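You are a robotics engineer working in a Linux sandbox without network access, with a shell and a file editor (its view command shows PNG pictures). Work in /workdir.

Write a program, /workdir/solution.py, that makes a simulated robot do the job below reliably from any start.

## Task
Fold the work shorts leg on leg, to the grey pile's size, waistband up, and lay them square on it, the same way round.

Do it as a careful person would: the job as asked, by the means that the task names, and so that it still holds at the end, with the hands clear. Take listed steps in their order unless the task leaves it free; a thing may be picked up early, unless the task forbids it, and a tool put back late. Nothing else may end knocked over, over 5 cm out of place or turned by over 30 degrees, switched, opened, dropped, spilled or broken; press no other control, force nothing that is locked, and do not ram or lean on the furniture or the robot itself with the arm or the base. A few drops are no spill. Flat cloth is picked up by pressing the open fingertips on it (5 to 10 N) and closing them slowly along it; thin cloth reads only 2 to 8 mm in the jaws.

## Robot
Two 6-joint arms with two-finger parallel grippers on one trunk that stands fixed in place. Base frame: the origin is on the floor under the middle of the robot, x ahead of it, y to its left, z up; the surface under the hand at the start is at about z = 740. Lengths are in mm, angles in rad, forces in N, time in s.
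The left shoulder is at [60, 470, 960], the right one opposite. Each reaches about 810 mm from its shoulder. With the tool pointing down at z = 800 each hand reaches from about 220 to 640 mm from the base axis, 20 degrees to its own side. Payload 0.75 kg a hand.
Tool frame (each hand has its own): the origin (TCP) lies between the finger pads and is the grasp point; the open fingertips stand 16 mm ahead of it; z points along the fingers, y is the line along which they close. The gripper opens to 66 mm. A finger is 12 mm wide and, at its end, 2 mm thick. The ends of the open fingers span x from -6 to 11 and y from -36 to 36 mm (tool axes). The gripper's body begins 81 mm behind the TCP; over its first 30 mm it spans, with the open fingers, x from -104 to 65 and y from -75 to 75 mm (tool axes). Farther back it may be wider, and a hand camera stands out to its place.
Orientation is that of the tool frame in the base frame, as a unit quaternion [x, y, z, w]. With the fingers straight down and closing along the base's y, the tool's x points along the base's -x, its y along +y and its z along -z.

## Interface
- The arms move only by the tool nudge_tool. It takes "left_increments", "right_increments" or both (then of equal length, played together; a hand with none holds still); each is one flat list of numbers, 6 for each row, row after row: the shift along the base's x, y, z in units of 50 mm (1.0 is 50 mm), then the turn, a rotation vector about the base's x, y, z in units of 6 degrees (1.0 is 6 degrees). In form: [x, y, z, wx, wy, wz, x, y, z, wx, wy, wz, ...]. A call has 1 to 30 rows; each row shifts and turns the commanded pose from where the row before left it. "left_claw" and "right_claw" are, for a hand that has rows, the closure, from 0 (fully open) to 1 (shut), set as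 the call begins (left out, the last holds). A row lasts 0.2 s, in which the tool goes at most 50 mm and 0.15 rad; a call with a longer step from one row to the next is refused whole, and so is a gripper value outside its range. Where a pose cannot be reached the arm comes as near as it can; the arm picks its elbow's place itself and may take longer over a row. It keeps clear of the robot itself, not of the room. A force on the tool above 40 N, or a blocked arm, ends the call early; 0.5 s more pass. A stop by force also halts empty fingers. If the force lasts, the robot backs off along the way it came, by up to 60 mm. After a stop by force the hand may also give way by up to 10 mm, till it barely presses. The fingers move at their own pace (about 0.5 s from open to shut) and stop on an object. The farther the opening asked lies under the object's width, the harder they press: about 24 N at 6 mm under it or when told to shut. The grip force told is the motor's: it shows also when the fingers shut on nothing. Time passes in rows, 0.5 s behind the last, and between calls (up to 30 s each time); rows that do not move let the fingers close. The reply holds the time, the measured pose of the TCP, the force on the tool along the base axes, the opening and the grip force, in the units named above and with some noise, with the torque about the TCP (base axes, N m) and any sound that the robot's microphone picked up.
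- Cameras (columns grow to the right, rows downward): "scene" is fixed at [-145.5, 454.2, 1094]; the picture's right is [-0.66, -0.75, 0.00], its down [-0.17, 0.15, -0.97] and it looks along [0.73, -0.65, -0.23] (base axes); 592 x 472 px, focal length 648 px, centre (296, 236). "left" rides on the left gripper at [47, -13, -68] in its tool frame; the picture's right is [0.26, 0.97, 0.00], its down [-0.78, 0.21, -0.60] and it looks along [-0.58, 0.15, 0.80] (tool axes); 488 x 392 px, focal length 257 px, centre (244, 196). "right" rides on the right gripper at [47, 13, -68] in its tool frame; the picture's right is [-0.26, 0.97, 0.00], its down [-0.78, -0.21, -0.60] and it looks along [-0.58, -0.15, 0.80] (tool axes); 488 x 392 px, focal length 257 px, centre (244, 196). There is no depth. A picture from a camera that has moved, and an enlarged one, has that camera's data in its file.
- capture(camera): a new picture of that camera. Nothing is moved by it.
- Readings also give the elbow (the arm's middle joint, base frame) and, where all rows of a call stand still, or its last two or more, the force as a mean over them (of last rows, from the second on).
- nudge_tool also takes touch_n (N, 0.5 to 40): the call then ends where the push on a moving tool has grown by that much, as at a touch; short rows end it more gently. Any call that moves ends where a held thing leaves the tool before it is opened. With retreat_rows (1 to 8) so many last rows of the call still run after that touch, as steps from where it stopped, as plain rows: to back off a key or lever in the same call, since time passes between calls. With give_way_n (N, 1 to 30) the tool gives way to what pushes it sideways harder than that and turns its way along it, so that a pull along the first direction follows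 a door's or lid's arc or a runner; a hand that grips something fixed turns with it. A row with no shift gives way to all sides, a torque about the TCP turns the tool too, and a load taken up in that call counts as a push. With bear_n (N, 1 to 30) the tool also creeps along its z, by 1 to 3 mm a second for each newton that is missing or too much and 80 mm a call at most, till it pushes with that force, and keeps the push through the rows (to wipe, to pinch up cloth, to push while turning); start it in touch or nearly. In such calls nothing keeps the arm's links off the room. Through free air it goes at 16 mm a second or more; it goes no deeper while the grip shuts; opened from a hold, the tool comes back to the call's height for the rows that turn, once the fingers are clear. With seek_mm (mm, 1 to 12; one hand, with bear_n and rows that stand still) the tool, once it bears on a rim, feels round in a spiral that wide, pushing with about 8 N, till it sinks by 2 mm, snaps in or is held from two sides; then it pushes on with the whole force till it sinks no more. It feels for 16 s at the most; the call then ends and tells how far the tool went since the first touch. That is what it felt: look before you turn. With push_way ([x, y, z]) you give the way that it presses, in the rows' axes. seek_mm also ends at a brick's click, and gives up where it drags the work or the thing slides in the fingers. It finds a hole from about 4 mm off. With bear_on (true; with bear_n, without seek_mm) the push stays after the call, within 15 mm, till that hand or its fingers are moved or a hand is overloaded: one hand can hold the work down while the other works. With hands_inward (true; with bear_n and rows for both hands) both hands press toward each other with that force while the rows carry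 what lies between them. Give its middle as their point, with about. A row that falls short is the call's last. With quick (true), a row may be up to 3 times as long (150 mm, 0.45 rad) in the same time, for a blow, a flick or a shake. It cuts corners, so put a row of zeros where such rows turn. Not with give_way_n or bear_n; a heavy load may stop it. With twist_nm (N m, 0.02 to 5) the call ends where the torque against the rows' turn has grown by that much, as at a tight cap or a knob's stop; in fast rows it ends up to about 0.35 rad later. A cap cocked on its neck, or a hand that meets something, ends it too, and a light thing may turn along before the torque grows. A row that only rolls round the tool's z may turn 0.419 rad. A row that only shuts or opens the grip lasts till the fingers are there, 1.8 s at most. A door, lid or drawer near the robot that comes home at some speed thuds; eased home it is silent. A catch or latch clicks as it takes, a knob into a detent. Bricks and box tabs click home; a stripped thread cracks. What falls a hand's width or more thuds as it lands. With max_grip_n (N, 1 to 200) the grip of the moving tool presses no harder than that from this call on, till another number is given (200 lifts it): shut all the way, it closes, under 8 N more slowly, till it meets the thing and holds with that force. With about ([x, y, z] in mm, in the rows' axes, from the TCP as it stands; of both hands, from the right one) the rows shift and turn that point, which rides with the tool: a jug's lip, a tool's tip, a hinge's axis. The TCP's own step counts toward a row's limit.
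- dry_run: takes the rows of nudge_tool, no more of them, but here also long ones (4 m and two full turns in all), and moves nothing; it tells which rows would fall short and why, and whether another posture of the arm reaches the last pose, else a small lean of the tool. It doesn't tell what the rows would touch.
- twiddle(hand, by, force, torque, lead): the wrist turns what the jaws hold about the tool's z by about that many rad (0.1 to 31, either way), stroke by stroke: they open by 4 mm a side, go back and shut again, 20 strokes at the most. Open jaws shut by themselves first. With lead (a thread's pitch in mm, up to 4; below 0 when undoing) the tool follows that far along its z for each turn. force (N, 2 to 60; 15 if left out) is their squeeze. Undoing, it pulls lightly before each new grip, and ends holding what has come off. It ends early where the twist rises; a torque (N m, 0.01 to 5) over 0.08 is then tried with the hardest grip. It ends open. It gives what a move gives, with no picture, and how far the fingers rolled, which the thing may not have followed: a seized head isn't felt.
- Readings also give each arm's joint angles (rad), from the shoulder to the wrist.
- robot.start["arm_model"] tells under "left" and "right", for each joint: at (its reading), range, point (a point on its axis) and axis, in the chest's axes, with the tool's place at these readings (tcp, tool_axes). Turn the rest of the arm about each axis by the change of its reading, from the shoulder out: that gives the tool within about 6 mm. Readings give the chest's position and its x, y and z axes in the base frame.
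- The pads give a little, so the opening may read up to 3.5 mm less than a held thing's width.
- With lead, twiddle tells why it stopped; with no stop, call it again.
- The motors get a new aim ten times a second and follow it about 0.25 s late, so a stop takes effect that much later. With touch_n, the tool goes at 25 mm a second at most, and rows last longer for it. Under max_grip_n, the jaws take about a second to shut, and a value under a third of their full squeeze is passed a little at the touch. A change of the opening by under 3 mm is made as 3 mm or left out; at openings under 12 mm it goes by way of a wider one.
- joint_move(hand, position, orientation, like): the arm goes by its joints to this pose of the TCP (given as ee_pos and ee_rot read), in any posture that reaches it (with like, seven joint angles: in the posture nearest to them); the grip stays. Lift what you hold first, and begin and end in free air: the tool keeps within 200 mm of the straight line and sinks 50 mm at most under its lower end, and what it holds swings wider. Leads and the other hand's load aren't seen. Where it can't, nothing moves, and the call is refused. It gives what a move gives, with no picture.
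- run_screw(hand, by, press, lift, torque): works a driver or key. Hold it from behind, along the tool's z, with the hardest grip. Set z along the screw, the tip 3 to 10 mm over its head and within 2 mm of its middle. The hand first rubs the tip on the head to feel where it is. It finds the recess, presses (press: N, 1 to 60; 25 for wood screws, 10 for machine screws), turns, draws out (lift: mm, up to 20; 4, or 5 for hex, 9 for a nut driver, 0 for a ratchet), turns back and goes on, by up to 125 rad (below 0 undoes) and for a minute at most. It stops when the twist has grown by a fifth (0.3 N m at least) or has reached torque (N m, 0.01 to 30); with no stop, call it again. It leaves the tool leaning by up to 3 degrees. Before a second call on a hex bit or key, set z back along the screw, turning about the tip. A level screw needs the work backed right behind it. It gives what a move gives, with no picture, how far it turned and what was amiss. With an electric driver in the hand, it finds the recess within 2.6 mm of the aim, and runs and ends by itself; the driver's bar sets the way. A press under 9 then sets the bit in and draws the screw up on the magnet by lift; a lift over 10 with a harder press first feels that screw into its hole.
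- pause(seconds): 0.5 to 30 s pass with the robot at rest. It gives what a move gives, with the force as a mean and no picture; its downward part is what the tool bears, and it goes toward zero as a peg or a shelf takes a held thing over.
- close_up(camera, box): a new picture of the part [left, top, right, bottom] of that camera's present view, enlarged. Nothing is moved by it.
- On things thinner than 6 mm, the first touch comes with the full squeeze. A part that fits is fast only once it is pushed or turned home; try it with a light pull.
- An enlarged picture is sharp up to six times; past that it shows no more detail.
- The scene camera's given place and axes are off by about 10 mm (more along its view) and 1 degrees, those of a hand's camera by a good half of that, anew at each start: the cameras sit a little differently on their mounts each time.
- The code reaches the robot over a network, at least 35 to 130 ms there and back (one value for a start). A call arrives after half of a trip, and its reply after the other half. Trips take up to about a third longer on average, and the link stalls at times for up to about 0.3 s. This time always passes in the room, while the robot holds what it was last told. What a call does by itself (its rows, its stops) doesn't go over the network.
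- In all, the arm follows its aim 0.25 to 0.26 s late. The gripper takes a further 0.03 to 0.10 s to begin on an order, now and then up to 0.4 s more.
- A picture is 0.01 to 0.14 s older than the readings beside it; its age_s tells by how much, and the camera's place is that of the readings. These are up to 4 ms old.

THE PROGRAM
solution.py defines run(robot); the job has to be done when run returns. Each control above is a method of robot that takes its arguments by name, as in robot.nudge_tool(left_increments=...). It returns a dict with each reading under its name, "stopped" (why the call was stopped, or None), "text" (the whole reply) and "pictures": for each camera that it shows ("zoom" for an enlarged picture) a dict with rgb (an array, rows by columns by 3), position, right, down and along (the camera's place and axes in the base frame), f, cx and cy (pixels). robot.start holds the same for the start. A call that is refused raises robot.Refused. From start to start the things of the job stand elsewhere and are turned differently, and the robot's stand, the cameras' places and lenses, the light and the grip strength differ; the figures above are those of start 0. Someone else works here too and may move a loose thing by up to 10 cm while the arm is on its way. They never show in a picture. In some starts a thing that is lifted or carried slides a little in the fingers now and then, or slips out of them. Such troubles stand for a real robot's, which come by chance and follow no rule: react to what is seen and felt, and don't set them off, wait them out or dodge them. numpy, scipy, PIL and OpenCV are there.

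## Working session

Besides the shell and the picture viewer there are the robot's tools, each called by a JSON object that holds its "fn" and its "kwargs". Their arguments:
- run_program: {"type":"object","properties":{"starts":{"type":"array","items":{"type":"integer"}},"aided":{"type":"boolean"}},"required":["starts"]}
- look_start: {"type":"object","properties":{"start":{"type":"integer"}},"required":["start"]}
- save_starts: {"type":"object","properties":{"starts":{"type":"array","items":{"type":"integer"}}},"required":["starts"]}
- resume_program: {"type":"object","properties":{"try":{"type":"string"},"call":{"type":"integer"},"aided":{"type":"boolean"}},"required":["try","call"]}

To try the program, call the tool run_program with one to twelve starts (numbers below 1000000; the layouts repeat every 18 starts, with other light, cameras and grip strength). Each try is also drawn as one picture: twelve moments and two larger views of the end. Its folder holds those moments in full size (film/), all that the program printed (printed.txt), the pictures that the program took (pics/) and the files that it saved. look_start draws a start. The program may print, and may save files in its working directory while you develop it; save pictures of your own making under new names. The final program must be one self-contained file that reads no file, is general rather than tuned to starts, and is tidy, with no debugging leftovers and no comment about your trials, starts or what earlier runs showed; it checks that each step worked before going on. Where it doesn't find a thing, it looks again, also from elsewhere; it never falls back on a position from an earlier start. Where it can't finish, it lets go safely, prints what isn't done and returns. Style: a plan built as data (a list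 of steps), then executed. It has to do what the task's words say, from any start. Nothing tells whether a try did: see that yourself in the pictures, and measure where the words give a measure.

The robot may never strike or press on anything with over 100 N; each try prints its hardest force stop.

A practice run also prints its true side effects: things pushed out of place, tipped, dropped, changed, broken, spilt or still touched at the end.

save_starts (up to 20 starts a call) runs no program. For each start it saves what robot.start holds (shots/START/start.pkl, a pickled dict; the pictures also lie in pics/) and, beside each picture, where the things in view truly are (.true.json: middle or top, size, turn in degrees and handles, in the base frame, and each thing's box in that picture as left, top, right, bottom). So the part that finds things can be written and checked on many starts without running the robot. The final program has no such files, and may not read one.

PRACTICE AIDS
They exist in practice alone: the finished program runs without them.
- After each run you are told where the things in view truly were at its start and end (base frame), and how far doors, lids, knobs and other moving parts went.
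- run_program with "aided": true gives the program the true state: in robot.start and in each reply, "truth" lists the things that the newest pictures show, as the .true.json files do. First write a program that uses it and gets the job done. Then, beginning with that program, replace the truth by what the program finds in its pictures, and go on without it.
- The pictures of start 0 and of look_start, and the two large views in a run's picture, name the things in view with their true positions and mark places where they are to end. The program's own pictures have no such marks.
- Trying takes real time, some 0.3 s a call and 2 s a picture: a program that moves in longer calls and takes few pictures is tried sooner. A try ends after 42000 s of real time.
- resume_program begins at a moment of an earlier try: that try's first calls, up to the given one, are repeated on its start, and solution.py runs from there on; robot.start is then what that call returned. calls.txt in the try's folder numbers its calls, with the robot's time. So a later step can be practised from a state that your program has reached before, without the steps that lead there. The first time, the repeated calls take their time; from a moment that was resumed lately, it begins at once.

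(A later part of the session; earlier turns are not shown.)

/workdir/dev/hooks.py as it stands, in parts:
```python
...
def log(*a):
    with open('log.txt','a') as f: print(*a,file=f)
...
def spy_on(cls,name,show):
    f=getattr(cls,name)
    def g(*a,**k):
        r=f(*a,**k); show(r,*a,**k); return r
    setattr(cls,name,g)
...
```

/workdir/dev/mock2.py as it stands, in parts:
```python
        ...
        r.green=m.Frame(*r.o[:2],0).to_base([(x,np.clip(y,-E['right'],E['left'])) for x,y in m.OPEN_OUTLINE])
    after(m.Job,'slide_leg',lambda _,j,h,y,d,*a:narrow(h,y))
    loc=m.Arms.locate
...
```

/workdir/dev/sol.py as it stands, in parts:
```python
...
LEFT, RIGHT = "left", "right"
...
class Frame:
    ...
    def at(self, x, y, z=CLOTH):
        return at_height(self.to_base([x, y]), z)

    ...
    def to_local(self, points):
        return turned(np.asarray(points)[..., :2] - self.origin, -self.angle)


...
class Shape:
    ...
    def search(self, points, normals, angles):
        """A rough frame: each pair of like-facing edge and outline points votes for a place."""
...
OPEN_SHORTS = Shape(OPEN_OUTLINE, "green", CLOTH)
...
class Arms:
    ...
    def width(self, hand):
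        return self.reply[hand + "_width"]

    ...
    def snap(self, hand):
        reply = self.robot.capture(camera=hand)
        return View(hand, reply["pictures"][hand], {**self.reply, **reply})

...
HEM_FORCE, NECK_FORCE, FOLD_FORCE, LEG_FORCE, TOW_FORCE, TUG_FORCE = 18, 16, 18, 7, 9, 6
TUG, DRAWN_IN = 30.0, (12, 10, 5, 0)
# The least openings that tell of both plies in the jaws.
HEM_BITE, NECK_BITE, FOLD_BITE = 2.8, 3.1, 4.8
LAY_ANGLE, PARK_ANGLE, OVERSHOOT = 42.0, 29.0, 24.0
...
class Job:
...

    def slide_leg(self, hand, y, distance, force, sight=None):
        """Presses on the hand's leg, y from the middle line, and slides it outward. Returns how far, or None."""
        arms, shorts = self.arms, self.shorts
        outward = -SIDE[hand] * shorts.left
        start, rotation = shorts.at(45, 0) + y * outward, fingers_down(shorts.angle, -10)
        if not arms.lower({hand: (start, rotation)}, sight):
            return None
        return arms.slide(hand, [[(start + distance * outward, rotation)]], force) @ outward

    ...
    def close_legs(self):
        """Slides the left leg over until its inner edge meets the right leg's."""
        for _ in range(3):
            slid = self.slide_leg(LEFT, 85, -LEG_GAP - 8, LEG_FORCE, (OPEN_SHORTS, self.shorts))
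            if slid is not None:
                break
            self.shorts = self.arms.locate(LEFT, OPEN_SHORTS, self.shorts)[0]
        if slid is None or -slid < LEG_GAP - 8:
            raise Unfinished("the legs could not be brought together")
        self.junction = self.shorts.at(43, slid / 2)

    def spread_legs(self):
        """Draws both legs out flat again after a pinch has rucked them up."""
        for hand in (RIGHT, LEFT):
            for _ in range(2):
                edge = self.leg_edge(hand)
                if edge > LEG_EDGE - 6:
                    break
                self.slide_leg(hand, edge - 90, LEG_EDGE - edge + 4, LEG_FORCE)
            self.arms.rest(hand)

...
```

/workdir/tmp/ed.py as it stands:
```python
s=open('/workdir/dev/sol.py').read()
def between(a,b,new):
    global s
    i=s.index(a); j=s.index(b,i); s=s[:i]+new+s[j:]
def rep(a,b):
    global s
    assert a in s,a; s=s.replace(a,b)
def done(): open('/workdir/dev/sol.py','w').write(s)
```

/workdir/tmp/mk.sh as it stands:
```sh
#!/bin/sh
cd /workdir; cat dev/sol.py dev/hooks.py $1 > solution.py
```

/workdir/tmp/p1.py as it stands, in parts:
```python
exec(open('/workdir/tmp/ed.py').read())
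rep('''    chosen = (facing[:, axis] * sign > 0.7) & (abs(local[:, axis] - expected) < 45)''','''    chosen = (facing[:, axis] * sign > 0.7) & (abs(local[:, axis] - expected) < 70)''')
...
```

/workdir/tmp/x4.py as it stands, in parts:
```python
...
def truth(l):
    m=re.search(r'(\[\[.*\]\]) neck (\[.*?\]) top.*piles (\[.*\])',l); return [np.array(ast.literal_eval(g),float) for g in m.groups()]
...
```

View /workdir/tmp/m1.png

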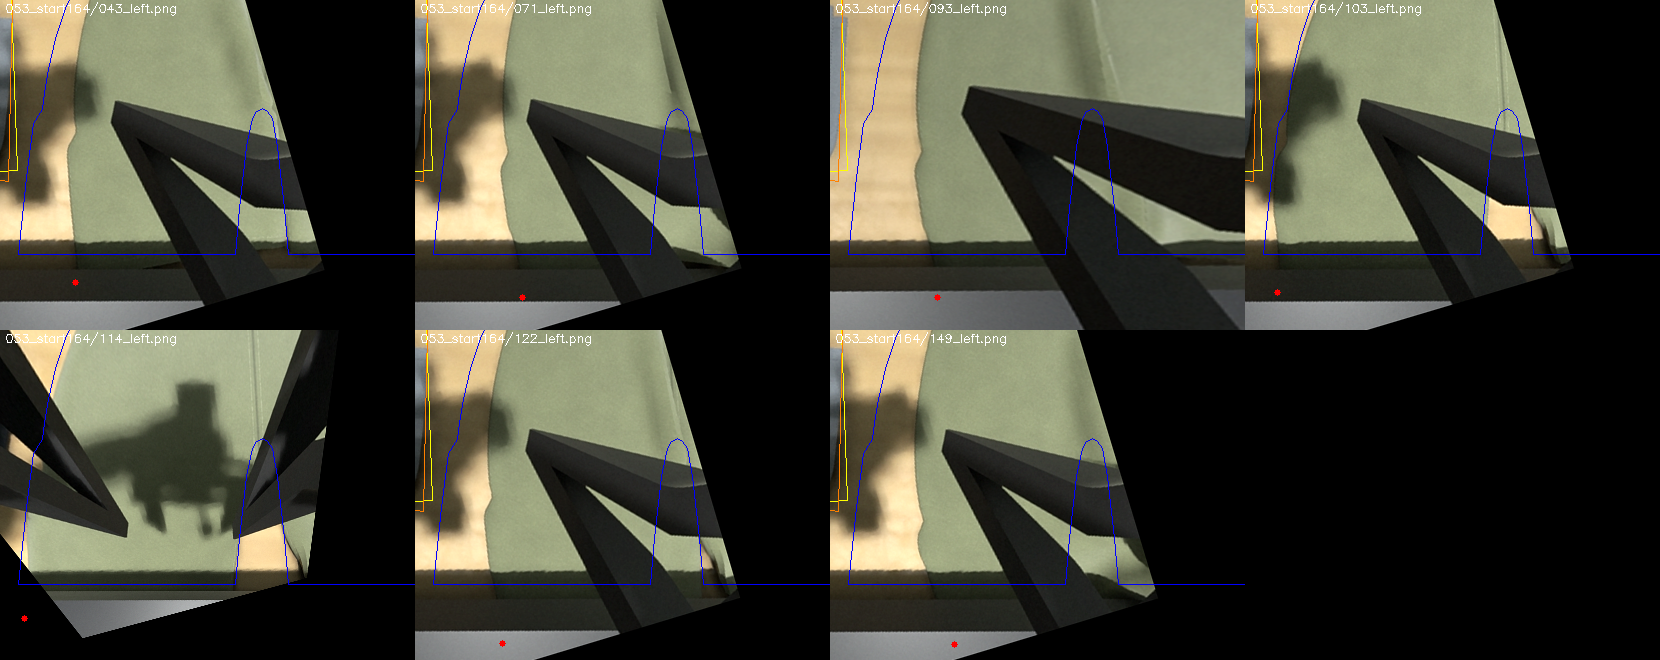

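```bash
cd /workdir && cat tmp/hp.py; for s in 161 163 164 169; do echo == $s; awk '/STEP 3/{f=1} f&&/PICKED/{print; exit} f' runs/053_start$s/log.txt | grep -v "^#.* j " | cut -c1-170; done
```

```text
import re,sys,glob
for d in sys.argv[1:]:
    try: t=open(d+'/log.txt').read()
    except: continue
    m=re.search(r'STEP 3 .*?(?=STEP 4|FAIL|\Z)',t,re.S)
    if not m: continue
    s=m.group(0)
    P=re.findall(r'PICKED \[([\d.]+)\]',s); E=re.findall(r'EDGE .*\) ([\d.]+|None)',s)
    sh=[round(float(a)-float(b),1) if 'None' not in (a,b) else None for a,b in zip(E[::2],E[1::2])]
    want=re.findall(r'settled r want \[\s*([-\d.]+)\s+([-\d.]+)',s)
    cl=re.findall(r'right_claw=1,bear_n=\d+,max_grip_n=19 r \[\s*([-\d.]+)\s+([-\d.]+)\s+([-\d.]+)\s*\] F=.*? w=([\d.]+) g=([\d.]+) roll=([-\d.]+) M=([-\d.]+)',s)
    H=re.search(r'PROBE hang.*hem (\[.*?\]) (\[.*?\]) span (\d+) w ([\d.]+) ([\d.]+)',t)
    slid=re.search(r'STEP 2 .*?STEP 3',t,re.S)
    print(d[5:],'w',P,'sh',sh,'e0',[e[:5] for e in E[::2]],'dy',[round(float(c[1])-float(w[1]),1) for c,w in zip(cl,want)],'w0',[c[3] for c in cl],*( [H.group(2),H.group(3),H.group(5),'LOST' if eval(H.group(2))[0]>20 else 'LOSTR' if eval(H.group(1))[0]>20 else ''] if H else []))
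== 161
STEP 3 pinch_hem after call 31
   EDGE (1, 1, (15, 115), 260) 249.24229108266138
   CYC left edge 249.2 w 65.9 [[2, -317], [-44, 242]]
#35 t=50 n right_claw=0.0 r [284.6  17.8 794.1] F=[1. 1. 2.] w=65.9 g=0.0 
#36 t=51 n  r [282.1  16.1 755.4] F=[1. 1. 1.] w=65.9 g=0.1 
   settled r want [281.5  16.9 756. ] err [ 0.6 -0.8 -0.6] [ 0.1  0.  -0.3]
   lowered True
#37 t=54 n bear_n=18 r [282.7  17.9 745. ] F=[-2. -5. 18.] w=65.9 g=0.0 roll=0.4 M=-0.56 
#38 t=56 n bear_n=18 r [283.6  19.4 745.3] F=[-3. -8. 16.] w=65.5 g=0.2 roll=-0.4 M=0.41 
#39 t=60 n right_claw=1,bear_n=18,max_grip_n=19 r [284.2  23.  745.1] F=[-0. -1. 20.] w=7.0 g=17.4 roll=0.1 M=-0.01 
#40 t=60 n right_claw=1,max_grip_n=18 r [284.2  23.1 745.1] F=[-1. -1. 20.] w=7.0 g=17.6 
#41 t=61 n right_claw=1,max_grip_n=200 r [284.3  23.  745.1] F=[-1. -3. 20.] w=6.3 g=29.1 
#42 t=62 n  r [280.3  11.3 756.6] F=[ 4.  4. -2.] w=4.8 g=29.1 
#43 t=63 n  r [282.8  19.3 785.5] F=[ 2.  0. -2.] w=4.8 g=29.3 
#44 t=64 n right_claw=1,max_grip_n=18 r [282.9  19.5 785.9] F=[ 2.  2. -2.] w=5.5 g=19.8 
#45 t=65 n right_claw=1,max_grip_n=200 r [282.7  19.6 786.3] F=[ 2.  2. -2.] w=4.8 g=28.5 
   PICKED [4.8]
== 163
STEP 3 pinch_hem after call 33
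   EDGE (1, 1, (15, 115), 260) 247.21694558208662
   CYC left edge 247.2 w 66.1 [[1, -317], [-34, 241]]
#37 t=50 n right_claw=0.0 r [229.7 -30.  794.5] F=[0. 1. 0.] w=66.1 g=0.1 
#38 t=51 n  r [228.4 -34.1 756.2] F=[1. 1. 2.] w=66.1 g=0.2 
   settled r want [226.6 -33.4 756. ] err [ 1.8 -0.8  0.2] [ 0.1 -0.1 -0.1]
   lowered True
#39 t=54 n bear_n=18 r [228.8 -32.4 743.1] F=[-2. -5. 17.] w=66.1 g=0.0 roll=0.4 M=-0.47 
#40 t=56 n bear_n=18 r [229.  -31.3 743.3] F=[-2. -8. 19.] w=66.1 g=0.2 roll=-0.0 M=0.00 
#41 t=59 n right_claw=1,bear_n=18,max_grip_n=19 r [229.8 -28.3 743.5] F=[-0. -2. 18.] w=6.5 g=20.0 roll=0.1 M=-0.03 
#42 t=60 n right_claw=1,max_grip_n=18 r [229.8 -28.4 743.5] F=[ 0. -2. 17.] w=6.5 g=19.7 
#43 t=61 n right_claw=1,max_grip_n=200 r [229.8 -28.4 743.5] F=[ 0. -2. 18.] w=6.5 g=19.8 
#44 t=63 n  r [226.2 -38.3 765.1] F=[ 2.  3. -3.] w=2.3 g=28.3 
#45 t=64 n  r [228.1 -32.6 784.4] F=[ 0. -0. -3.] w=2.3 g=27.5 
#46 t=64 n right_claw=1,max_grip_n=18 r [228.3 -32.4 785.2] F=[ 1.  0. -3.] w=2.5 g=17.7 
#47 t=65 n right_claw=1,max_grip_n=200 r [228.3 -32.1 785.5] F=[ 1.  1. -2.] w=2.3 g=28.3 
   PICKED [2.3]
== 164
STEP 3 pinch_hem after call 33
   EDGE (1, 1, (15, 115), 260) 247.3385854734356
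   CYC left edge 247.3 w 65.9 [[6, -315], [-37, 242]]
#37 t=54 n right_claw=0.0 r [228.3 -31.1 795.3] F=[0. 0. 1.] w=65.9 g=0.0 
#38 t=55 n  r [226.8 -36.7 756.3] F=[ 1. -0.  0.] w=65.9 g=0.0 
   settled r want [226.2 -36.1 756. ] err [ 0.7 -0.6  0.3] [0.  0.  0.3]
   lowered True
#39 t=59 n bear_n=18 r [227.9 -35.8 743.8] F=[-2. -5. 18.] w=65.9 g=0.1 roll=0.3 M=-0.56 
#40 t=60 n bear_n=18 r [228.2 -34.9 743.6] F=[-2. -6. 19.] w=65.8 g=0.2 roll=-0.5 M=0.12 
#41 t=64 n right_claw=1,bear_n=18,max_grip_n=19 r [230.4 -30.2 743.5] F=[-1. -4. 19.] w=4.0 g=19.2 roll=-0.0 M=0.02 
#42 t=65 n right_claw=1,max_grip_n=18 r [230.4 -30.1 743.5] F=[-1. -3. 19.] w=4.0 g=19.8 
#43 t=66 n right_claw=1,max_grip_n=200 r [230.4 -30.1 743.6] F=[-1. -4. 20.] w=3.7 g=31.1 
#44 t=67 n  r [226.8 -40.9 761.9] F=[ 3.  5. -3.] w=3.5 g=30.5 
#45 t=68 n  r [229.7 -35.4 784.6] F=[ 1.  1. -3.] w=3.5 g=31.0 
#46 t=69 n right_claw=1,max_grip_n=18 r [229.3 -34.4 786.2] F=[ 1.  0. -3.] w=3.8 g=19.3 
#47 t=71 n right_claw=1,max_grip_n=200 r [230.4 -33.1 786.9] F=[ 2.  3. -3.] w=3.5 g=30.4 
   PICKED [3.5]
== 169
STEP 3 pinch_hem after call 32
   EDGE (1, 1, (15, 115), 260) 245.57006750646423
   CYC left edge 245.6 w 66.0 [[-4, -315], [-43, 240]]
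#36 t=53 n right_claw=0.0 r [285.8 -83.  794. ] F=[0. 1. 1.] w=66.0 g=0.0 
#37 t=54 n  r [284.2 -86.1 757.6] F=[1. 0. 0.] w=66.0 g=0.0 
   settled r want [283.7 -85.9 756. ] err [ 0.5 -0.1  1.6] [ 0.   0.1 -0.4]
   lowered True
#38 t=57 n bear_n=18 r [284.4 -85.7 743.4] F=[-2. -3. 16.] w=66.0 g=0.0 roll=0.2 M=-0.42 
#39 t=58 n bear_n=18 r [284.9 -85.1 743.1] F=[-3. -7. 18.] w=65.8 g=0.0 roll=-0.2 M=0.14 
#40 t=62 n right_claw=1,bear_n=18,max_grip_n=19 r [287.  -80.5 743. ] F=[-1. -1. 18.] w=11.4 g=18.0 roll=0.3 M=-0.09 
#41 t=63 n right_claw=1,max_grip_n=18 r [287.  -80.5 743. ] F=[ 0. -1. 18.] w=11.4 g=17.8 
#42 t=64 n right_claw=1,max_grip_n=200 r [287.  -79.6 742.8] F=[-1. -2. 18.] w=8.8 g=32.2 
#43 t=65 n  r [282.6 -90.  763.9] F=[ 3.  3. -2.] w=6.2 g=26.2 
#44 t=66 n  r [285.2 -83.8 784.4] F=[ 1.  1. -4.] w=6.2 g=26.0 
#45 t=67 n right_claw=1,max_grip_n=18 r [285.6 -83.3 785.8] F=[ 1.  1. -2.] w=6.2 g=25.3 
#46 t=68 n right_claw=1,max_grip_n=200 r [285.7 -83.1 786. ] F=[ 0.  1. -2.] w=6.2 g=25.6 
   PICKED [6.2]
```

```bash
cd /workdir; python3 tmp/hp.py runs/04[0-9]_* runs/05[0-3]_* | cut -c1-200 | awk '{print $1,$2,$3,$4,$5,$6,$7,$8,$9,$10,$11,$12,$13,$14,$NF}' | head -90
```

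```text
040_start54 w [] sh [] e0 [] dy [2.7] w0 ['2.5'] [151, 167, -303] LOST
040_start55 w [] sh [] e0 [] dy [7.7] w0 ['3.5'] [-62, 54, -248] 3.5
040_start56 w [] sh [] e0 [] dy [4.7] w0 ['10.2'] [-74, 25, -247] 3.6
040_start58 w [] sh [] e0 [] dy [8.2] w0 ['3.8'] [-73, -20, -257] 3.1
040_start59 w [] sh [] e0 [] dy [6.2] w0 ['9.9'] [-38, 45, -256] 7.0
040_start60 w [] sh [] e0 [] dy [11.2] w0 ['3.6'] [-83, 44, -258] 3.6
040_start62 w [] sh [] e0 [] dy [6.8] w0 ['3.8'] [-38, 74, -246] 3.5
040_start63 w [] sh [] e0 [] dy [4.8] w0 ['7.4'] [115, 149, -302] LOST
040_start66 w [] sh [] e0 [] dy [5.7] w0 ['4.1'] [-50, 39, -249] 3.6
040_start69 w [] sh [] e0 [] dy [13.5] w0 ['6.2'] [-59, 3, -254] 5.3
040_start70 w [] sh [] e0 [] dy [6.1] w0 ['8.7'] [129, 147, -304] LOST
040_start71 w [] sh [] e0 [] dy [6.3] w0 ['8.1']    ['8.1']
041_start72 w [] sh [] e0 [] dy [7.4] w0 ['3.5']    ['3.5']
041_start73 w [] sh [] e0 [] dy [6.9] w0 ['3.9']    ['3.9']
041_start75 w [] sh [] e0 [] dy [13.1] w0 ['6.6']    ['6.6']
041_start76 w [] sh [] e0 [] dy [10.2] w0 ['6.9']    ['6.9']
041_start77 w [] sh [] e0 [] dy [6.3] w0 ['9.9']    ['9.9']
041_start78 w [] sh [] e0 [] dy [8.7, 10.6] w0 ['3.2', '7.9']  '7.9']
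041_start79 w [] sh [] e0 [] dy [6.5] w0 ['4.0']    ['4.0']
041_start81 w [] sh [] e0 [] dy [6.9] w0 ['11.1']    ['11.1']
041_start84 w [] sh [] e0 [] dy [7.1] w0 ['3.8']    ['3.8']
041_start86 w [] sh [] e0 [] dy [9.9] w0 ['3.6']    ['3.6']
041_start88 w [] sh [] e0 [] dy [7.2] w0 ['4.0']    ['4.0']
041_start89 w [] sh [] e0 [] dy [10.1] w0 ['11.6']    ['11.6']
042_start100 w [] sh [] e0 [] dy [] w0 []    []
042_start101 w ['3.7'] sh [11.2] e0 ['228.5'] dy [5.6] w0 ['3.7'] [-40, 59, -251] 3.7
042_start103 w ['3.1'] sh [10.9] e0 ['227.4'] dy [6.0] w0 ['3.4'] [-84, 14, -247] 3.1
042_start106 w ['3.4'] sh [11.1] e0 ['225.4'] dy [4.7] w0 ['9.5'] [-61, 42, -245] 3.4
042_start90 w ['3.4'] sh [11.2] e0 ['229.7'] dy [7.5] w0 ['3.7'] [-90, -21, -248] 3.6
042_start91 w [] sh [] e0 [] dy [] w0 []    []
042_start93 w [] sh [] e0 [] dy [] w0 []    []
042_start94 w ['3.7'] sh [13.0] e0 ['230.7'] dy [7.9] w0 ['12.1'] [-71, -39, -243] 3.5
042_start96 w [] sh [] e0 [] dy [] w0 []    []
042_start97 w ['3.4'] sh [10.3] e0 ['230.7'] dy [3.6] w0 ['9.0'] [-84, 11, -250] 3.4
042_start99 w ['3.6'] sh [9.4] e0 ['223.0'] dy [4.0] w0 ['3.8'] [-72, 35, -243] 3.6
046_start109 w ['3.4'] sh [11.0] e0 ['228.7'] dy [5.9] w0 ['9.1'] [-74, 61, -240] 3.4
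046_start110 w ['6.3'] sh [11.0] e0 ['228.1'] dy [6.2] w0 ['6.5'] [-89, 9, -241] 5.2
046_start111 w ['3.6'] sh [14.6] e0 ['230.8'] dy [8.3] w0 ['12.1'] [-45, 25, -253] 3.6
046_start112 w ['3.6'] sh [11.4] e0 ['228.7'] dy [6.2] w0 ['8.6'] [-51, 47, -253] 3.6
046_start114 w ['3.5'] sh [11.9] e0 ['232.2'] dy [9.6] w0 ['3.8'] [-84, 43, -248] 3.8
046_start116 w ['3.6'] sh [9.5] e0 ['226.4'] dy [7.3] w0 ['3.7'] [-87, 35, -244] 3.6
046_start118 w ['3.4'] sh [12.3] e0 ['232.0'] dy [10.6] w0 ['9.5'] [-83, 24, -243] 3.4
046_start120 w ['3.6'] sh [9.4] e0 ['224.3'] dy [6.3] w0 ['3.9'] [-53, 31, -251] 3.4
046_start121 w ['3.2'] sh [9.0] e0 ['228.2'] dy [8.7] w0 ['3.6'] [-92, -14, -240] 3.2
046_start122 w ['6.5'] sh [11.6] e0 ['226.8'] dy [5.9] w0 ['11.4'] [-82, -24, -239] 5.7
046_start123 w ['3.5'] sh [9.1] e0 ['228.6'] dy [6.1] w0 ['4.0'] [-91, 3, -243] 3.5
046_start125 w ['4.4', '3.7'] sh [3.5, 12.5] e0 ['231.5', '230.2'] dy [5.6, 8.3] w0 3.4
047_start126 w ['3.4', '3.5'] sh [3.2, 5.6] e0 ['230.9', '226.9'] dy [5.3, 7.6] w0 3.5
047_start127 w ['3.6'] sh [9.4] e0 ['227.9'] dy [6.4] w0 ['3.7'] [-95, -12, -242] 3.4
047_start130 w ['7.5'] sh [13.9] e0 ['228.4'] dy [7.3] w0 ['11.7'] [-50, 54, -247] 6.2
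047_start131 w ['8.2'] sh [13.1] e0 ['233.3'] dy [7.3] w0 ['11.5'] [-84, -11, -245] 6.0
047_start132 w ['3.5'] sh [10.5] e0 ['231.1'] dy [9.5] w0 ['3.8'] [-77, 52, -249] 3.5
047_start133 w ['8.3'] sh [10.4] e0 ['227.5'] dy [6.2] w0 ['11.2'] [-84, -21, -244] 6.1
047_start134 w ['3.5'] sh [12.4] e0 ['227.0'] dy [7.0] w0 ['3.8'] [-33, 49, -253] 3.5
047_start135 w ['4.2', '5.1'] sh [-0.0, 12.4] e0 ['234.7', '199.7'] dy [3.1, 2.1] w0 4.8
047_start137 w ['3.4'] sh [10.8] e0 ['230.1'] dy [6.7] w0 ['3.8'] [-91, 10, -249] 3.4
047_start138 w ['3.8'] sh [8.9] e0 ['223.3'] dy [6.1] w0 ['4.1'] [-44, 25, -251] 3.6
047_start139 w ['4.3'] sh [7.6] e0 ['231.5'] dy [7.8] w0 ['5.8'] [117, 100, -299] LOST
047_start142 w ['7.4'] sh [7.9] e0 ['227.0'] dy [4.2] w0 ['10.1'] [165, 162, -303] LOST
050_start144 w ['3.6', '6.4', '3.6', '4.0', '5.2'] sh [19.0, -7.2, -11.9, 8.6, None, -5.2, '227.5',
050_start145 w ['3.7', '3.7', '3.7'] sh [18.2, -8.6, -9.6, 10.2, 1.5, 6.9, -6.2] e0 -2
050_start146 w ['6.0', '7.5', '3.9'] sh [15.0, -10.5, -4.5, 11.3, -0.1, 3.3, -8.5] e0 [-70,
050_start147 w ['3.8', '4.0', '4.4'] sh [18.9, -9.4, -13.4, 9.7, 1.0, 6.3, -6.7] e0 -
050_start148 w ['7.4', '4.2', '3.8'] sh [16.3, -9.9, -4.5, 9.0, 0.2, 13.7, -4.6] e0 1
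050_start149 w ['6.3', '4.2', '3.6', '6.3'] sh [16.4, -6.5, -11.0, 12.0, None, -15.0, 5.8, '228.8'
050_start150 w ['3.8', '3.6', '7.4'] sh [17.7, -3.7, -11.6, 0.8, -1.3, 4.7, -2.0] e0 [-76,
050_start151 w ['3.4', '3.4', '3.6', '6.0', '4.7'] sh [19.4, -10.7, -11.5, 5.4, 0.8, -0.3, '23
050_start152 w ['3.5', '3.1', '4.2', '4.0'] sh [19.3, -7.8, -5.7, 8.3, None, -0.5, 1.4, '
050_start156 w ['3.6', '5.6', '5.0', '3.6', '3.3'] sh [16.3, -7.5, -8.9, 7.0, -0.7, -0.1, '229.
050_start158 w ['3.5', '3.5', '4.0'] sh [19.7, -8.9, -4.8, 13.2, None, -11.0, 13.2] e0 '4.
050_start160 w ['4.1', '4.6', '4.7', '6.7', '4.4'] sh [17.3, -13.1, 0.1, 1.9, None, -6.2, '
051_start139 w [] sh [-2.6] e0 ['239.3'] dy [] w0 []    []
052_start142 w [] sh [-28.4] e0 ['245.7'] dy [] w0 []    []
053_start139 w ['4.3', '2.9', '3.2', '3.6'] sh [19.4, -79.0, -4.0, -59.7, -6.7, -56.5, -10.9, 14
053_start142 w ['3.4', '8.2', '3.6'] sh [20.1, -78.9, -17.1, -42.0, 16.4] e0 ['244.6', '225.9', '5.1']
053_start161 w ['4.8', '5.2'] sh [-0.1, -78.4, 16.0] e0 ['249.2', '232.7', '244.9'] dy [6.1, 4.8
053_start162 w ['3.7', '4.0'] sh [26.9, -80.5, 12.7] e0 ['248.5', '220.8', '245.7'] dy [6.6, 4.0
053_start163 w ['2.3', '3.8'] sh [-8.4, 57.4] e0 ['247.2', '303.5', '220.1'] dy [5.1, 146.0] 3.8
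053_start164 w ['3.5', '3.7'] sh [25.5, -79.2, 23.2] e0 ['247.3', '222.2', '245.4'] dy [5.9, 3.7
053_start165 w ['3.5', '3.5'] sh [23.2, -80.7, 21.4] e0 ['247.5', '224.1', '244.8'] dy [6.6, 3.5
053_start166 w ['3.6', '4.0', '3.6'] sh [21.0, -81.5, 9.8, -73.1, 15.2] e0 ['245.2', '224.3', 3.6
053_start168 w ['7.0', '5.9'] sh [18.8, -70.1, 21.4] e0 ['248.0', '230.1', '244.7'] dy [11.0, 5.0
053_start169 w ['6.2', '4.7'] sh [18.6, -78.5, 18.3] e0 ['245.5', '226.7', '242.3'] dy [5.4, '6.2']
```

```bash
cd /workdir && cat > tmp/hq.py <<'EOF'
import re,sys,glob,numpy as np
BAD={54,63,70,78,125,126,135,163,161,160}; BAD047={139,142}
rows=[]
for d in sys.argv[1:]:
    try: t=open(d+'/log.txt').read()
    except: continue
    m=re.search(r'STEP 3 .*?(?=STEP 4|FAIL|\Z)',t,re.S); C=re.search(r'CAL \(([-\d.]+),([-\d.]+),([-\d.]+)\)',t)
    if not m or not C: continue
    s=m.group(0); n=int(d.split('start')[1]); run=d[5:8]
    want=re.search(r'settled r want \[\s*([-\d.]+)\s+([-\d.]+)',s)
    P=r' r \[\s*([-\d.]+)\s+([-\d.]+)\s+([-\d.]+)\s*\] F=\[(.*?)\] w=([\d.]+) g=([\d.]+) roll=([-\d.]+) M=([-\d.]+)'
    cl=re.search(r'right_claw=1,bear_n=\d+,max_grip_n=19'+P,s)
    if not cl or not want: continue
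    pr=re.findall(r'n bear_n=\d+'+P,s[:cl.start()])
    ox,oy,oa=map(float,C.groups()); wy=float(want[2]); 
    T=re.search(r'TRUTH  \[\[(\d+), ([-\d]+), \d+\], \[(\d+), ([-\d]+)',t)
    ty=(int(T[2])+int(T[4]))/2 if T else np.nan; tx=int(T[1]) if T else np.nan
    g=re.search(r'max_grip_n=200 r .*? w=([\d.]+) g=([\d.]+)',s[cl.end():])
    bad=n in BAD or (run=='047' and n in BAD047)
    rows.append((bad,d[5:],wy-oy-43*np.sin(np.radians(oa)),oy-ty,ox-tx,oa,float(pr[-1][1])-wy,float(cl[2])-float(pr[-1][1]),float(cl[1])-float(want[1]),float(pr[0][7]),float(pr[-1][7]),float(cl[8]),float(cl[3]),float(cl[5]),float(g[2]) if g else np.nan,ty,tx))
print('junc calY calX ang press close dx M0 M1 Mc z w0 g ty tx')
for r in rows:
    if r[0]: print(r[1],*['%.2f'%x for x in r[2:]])
for b in (True,False):
    A=np.array([r[2:] for r in rows if r[0]==b]); print(b,len(A),np.nanmean(A,0).round(2).tolist(),'\n  sd',np.nanstd(A,0).round(2).tolist())
EOF
python3 tmp/hq.py runs/04[0-7]_* runs/050_* runs/053_*
```

```text
junc calY calX ang press close dx M0 M1 Mc z w0 g ty tx
040_start54 -30.33 1.00 3.00 0.30 1.30 1.40 3.20 -0.53 0.48 0.10 743.80 2.50 20.10 0.00 185.00
040_start63 -31.65 -2.00 3.00 -0.20 1.80 3.00 3.20 -0.53 0.40 0.08 743.80 7.40 19.40 -50.00 235.00
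040_start70 -32.90 -3.00 -1.00 -0.80 4.30 1.80 4.60 -0.56 0.31 -0.10 741.60 8.70 17.60 -50.00 235.00
041_start78 -34.05 nan nan 1.00 4.40 4.30 2.60 -0.75 0.51 0.13 742.80 3.20 28.20 nan nan
046_start125 -32.55 -1.00 5.00 -1.00 1.60 4.00 4.40 -0.60 0.04 -0.18 743.10 6.10 32.60 50.00 235.00
047_start126 -32.45 3.00 4.00 0.20 1.90 3.40 2.80 -0.39 0.14 -0.09 742.10 10.30 31.20 0.00 185.00
047_start135 -31.65 -3.00 3.00 -0.20 1.00 2.10 1.70 -0.47 -0.08 -0.09 742.70 5.10 26.20 -50.00 235.00
047_start139 -32.80 -0.00 4.00 -0.80 2.90 4.90 3.40 -0.54 0.33 -0.05 743.30 5.80 33.20 0.00 185.00
047_start142 -33.17 -1.00 -2.00 -0.70 0.80 3.40 4.50 -0.53 0.24 -0.13 742.40 10.10 24.80 -50.00 235.00
050_start160 -32.97 -2.00 -1.00 -0.70 -0.50 3.60 2.00 -0.43 0.23 -0.11 742.50 5.00 32.60 -50.00 235.00
053_start161 -31.27 -1.00 4.00 -1.10 2.50 3.60 2.70 -0.56 0.41 -0.01 745.10 7.00 29.10 50.00 235.00
053_start163 -32.55 -1.00 -1.00 0.20 2.10 3.00 3.20 -0.47 0.00 -0.03 743.50 6.50 19.80 0.00 185.00
True 12 [-32.36, -0.91, 1.91, -0.32, 2.01, 3.21, 3.19, -0.53, 0.25, -0.04, 743.06, 6.48, 26.23, -13.64, 216.82] 
  sd [0.95, 1.68, 2.47, 0.61, 1.34, 0.98, 0.89, 0.09, 0.18, 0.09, 0.89, 2.33, 5.54, 37.48, 24.05]
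False 65 [-32.8, -1.31, 1.85, -0.24, 2.7, 4.53, 3.31, -0.57, 0.23, -0.03, 743.66, 6.4, 27.97, 9.26, 202.59] 
  sd [0.79, 1.44, 3.14, 0.54, 1.77, 0.89, 0.83, 0.09, 0.2, 0.09, 1.12, 3.24, 5.74, 45.21, 23.88]
```

```bash
cd /workdir && python3 - <<'EOF'
exec(open('/workdir/tmp/ed.py').read())
rep('''    def slide_leg(self, hand, y, distance, force, sight=None):
        """Presses on the hand's leg, y from the middle line, and slides it outward. Returns how far, or None."""''','''    def slide_leg(self, hand, y, distance, force, rise=0.0, sight=None):
        """Presses on the hand's leg, y from the middle line, and slides it outward. Returns how far, or None."""''')
rep('''[[(start + distance * outward, rotation)]]''','''[[(start + distance * (outward + rise * shorts.ahead), rotation)]]''')
rep('''LEG_FORCE, (OPEN_SHORTS, self.shorts))''','''LEG_FORCE, sight=(OPEN_SHORTS, self.shorts))''')
rep('''LEG_EDGE - edge + 4, LEG_FORCE)''','''LEG_EDGE - edge + 6, LEG_FORCE, RISE)''')
rep('''self.shorts.at(43, slid / 2)''','''self.shorts.at(43, slid / 2 + BIAS)''')
rep('''TUG, DRAWN_IN = 30.0, (12, 10, 5, 0)
''','''TUG, DRAWN_IN = 30.0, (12, 10, 5, 0)
RISE, BIAS = 0.45, 6
''')
done()
EOF
cat > tmp/e_retry.py <<'EOF'
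def corners(self):
    t=CUR['spy'].truth['work shorts']; return np.rint(self.shorts.to_local(np.array(t['own_corners'][:2]))).astype(int).tolist()
spy_on(Job,'leg_edge',lambda r,s,h:log('   CYC',h,'edge %.1f'%r,'w',s.arms.width(RIGHT),corners(s)))
spy_on(Job,'slide_leg',lambda r,s,h,y,d,*a,**k:log('   CYC slid',h,round(y),round(d),r and round(r)))
spy_on(Arms,'pick_up',lambda r,s,h:CUR['step']=='pinch_hem' and s.snap(RIGHT))
spy_on(Arms,'lower',lambda r,s,st,*a,**k:CUR['step']=='pinch_hem' and RIGHT in st and abs(CUR['job'].shorts.to_local(st[RIGHT][0])[1])<60 and s.snap(RIGHT))
STOP='lay_leg_on_leg'
VARIANTS={k:dict(DRAWN_IN=(99,10,5,0),BIAS=(6,12)[k%2]) for k in range(18)}
EOF
tmp/mk.sh tmp/e_retry.py; RETRY=1 python3 dev/mock2.py 1 6 7 2>&1 | tail -40; grep CYC tmp/log.txt | head -30
```

```text
HOME (393,475,3.1) (393,475,3.1)
    slid = self.slide_leg(LEFT, 85, -LEG_GAP - 8, LEG_FORCE, sight=(OPEN_SHORTS, self.shorts))
  File "/workdir/solution.py", line 1212, in g
    r=f(*a,**k); show(r,*a,**k); return r
                 ~~~~^^^^^^^^^^
TypeError: <lambda>() got an unexpected keyword argument 'sight'

#34 t=55 n left_claw=0 l [229. 115. 868.] F=[0 0 8] w=66 g=0 r [ 329.9 -399.6 1000.1] F=[0 0 8] w=66 g=0 
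#35 t=58 j  l [ 330.  470. 1000.] F=[0 0 8] w=66 g=0 
#36 t=61 j  r [ 330. -400. 1000.] F=[0 0 8] w=66 g=0 
   TRUTH END [[185, -217, 746], [185, 417, 746], [665, 298, 747], [664, -95, 750]] neck [665.0, 100.0, 743.0] top 757.0 open 1.0 piles [(335.0, 610.0, 2.0), (329.0, 616.0, -1.0)]
   INPILE END corners [[-179, -821], [304, -716], [319, -323], [-157, -188]] own [[-179, -821], [-157, -188], [319, -323], [304, -716]] neck [312, -521] top 757.0
HOME (335,609,2.1) (335,609,2.1)
    slid = self.slide_leg(LEFT, 85, -LEG_GAP - 8, LEG_FORCE, sight=(OPEN_SHORTS, self.shorts))
  File "/workdir/solution.py", line 1212, in g
    r=f(*a,**k); show(r,*a,**k); return r
                 ~~~~^^^^^^^^^^
TypeError: <lambda>() got an unexpected keyword argument 'sight'

#32 t=52 n left_claw=0 l [279.6 -35.1 868.2] F=[0 0 8] w=66 g=0 r [ 329.7 -400.  1000.1] F=[0 0 8] w=66 g=0 
#33 t=55 j  l [ 330.  470. 1000.] F=[0 0 8] w=66 g=0 
#34 t=58 j  r [ 330. -400. 1000.] F=[0 0 8] w=66 g=0 
   TRUTH END [[235, -367, 746], [235, 267, 746], [715, 148, 747], [714, -245, 750]] neck [715.0, -50.0, 743.0] top 757.0 open 1.0 piles [(415.0, 436.0, 6.0), (408.0, 441.0, 4.0)]
   INPILE END corners [[-263, -780], [226, -709], [268, -318], [-197, -149]] own [[-263, -780], [-197, -149], [268, -318], [226, -709]] neck [248, -515] top 757.0
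HOME (415,435,6.0) (415,435,6.0)
start 1
CRASH bring the legs together
  time 61 calls 37
   BERTH (393,475,3.1) (399,147,2.0)
CRASH Traceback (most recent call last):
start 6
CRASH bring the legs together
  time 61 calls 37
   BERTH (335,609,2.1) (389,134,8.0)
CRASH Traceback (most recent call last):
start 7
CRASH bring the legs together
  time 58 calls 35
   BERTH (415,435,6.0) (411,167,-6.0)
CRASH Traceback (most recent call last):
   CYC slid left 85 -70 -70
```

```bash
cd /workdir && sed -i "s/lambda _,j,h,y,d,\*a:narrow/lambda _,j,h,y,d,*a,**k:narrow/" dev/mock2.py; RETRY=1 python3 dev/mock2.py 1 6 7 2>&1 | grep -v "right table" | tail -20
```

```text
start 1
  call 121: hands near 15 [529.5   6.9 864.8] [260.2  15.7 961.8]
  call 122: hands near 20 [529.7   6.7 834.9] [260.2  15.7 961.8]
  time 234 calls 149
   BERTH (393,475,3.1) (399,147,2.0)
start 6
  time 234 calls 149
   BERTH (335,609,2.1) (389,134,8.0)
start 7
  time 232 calls 147
   BERTH (415,435,6.0) (411,167,-6.0)
```

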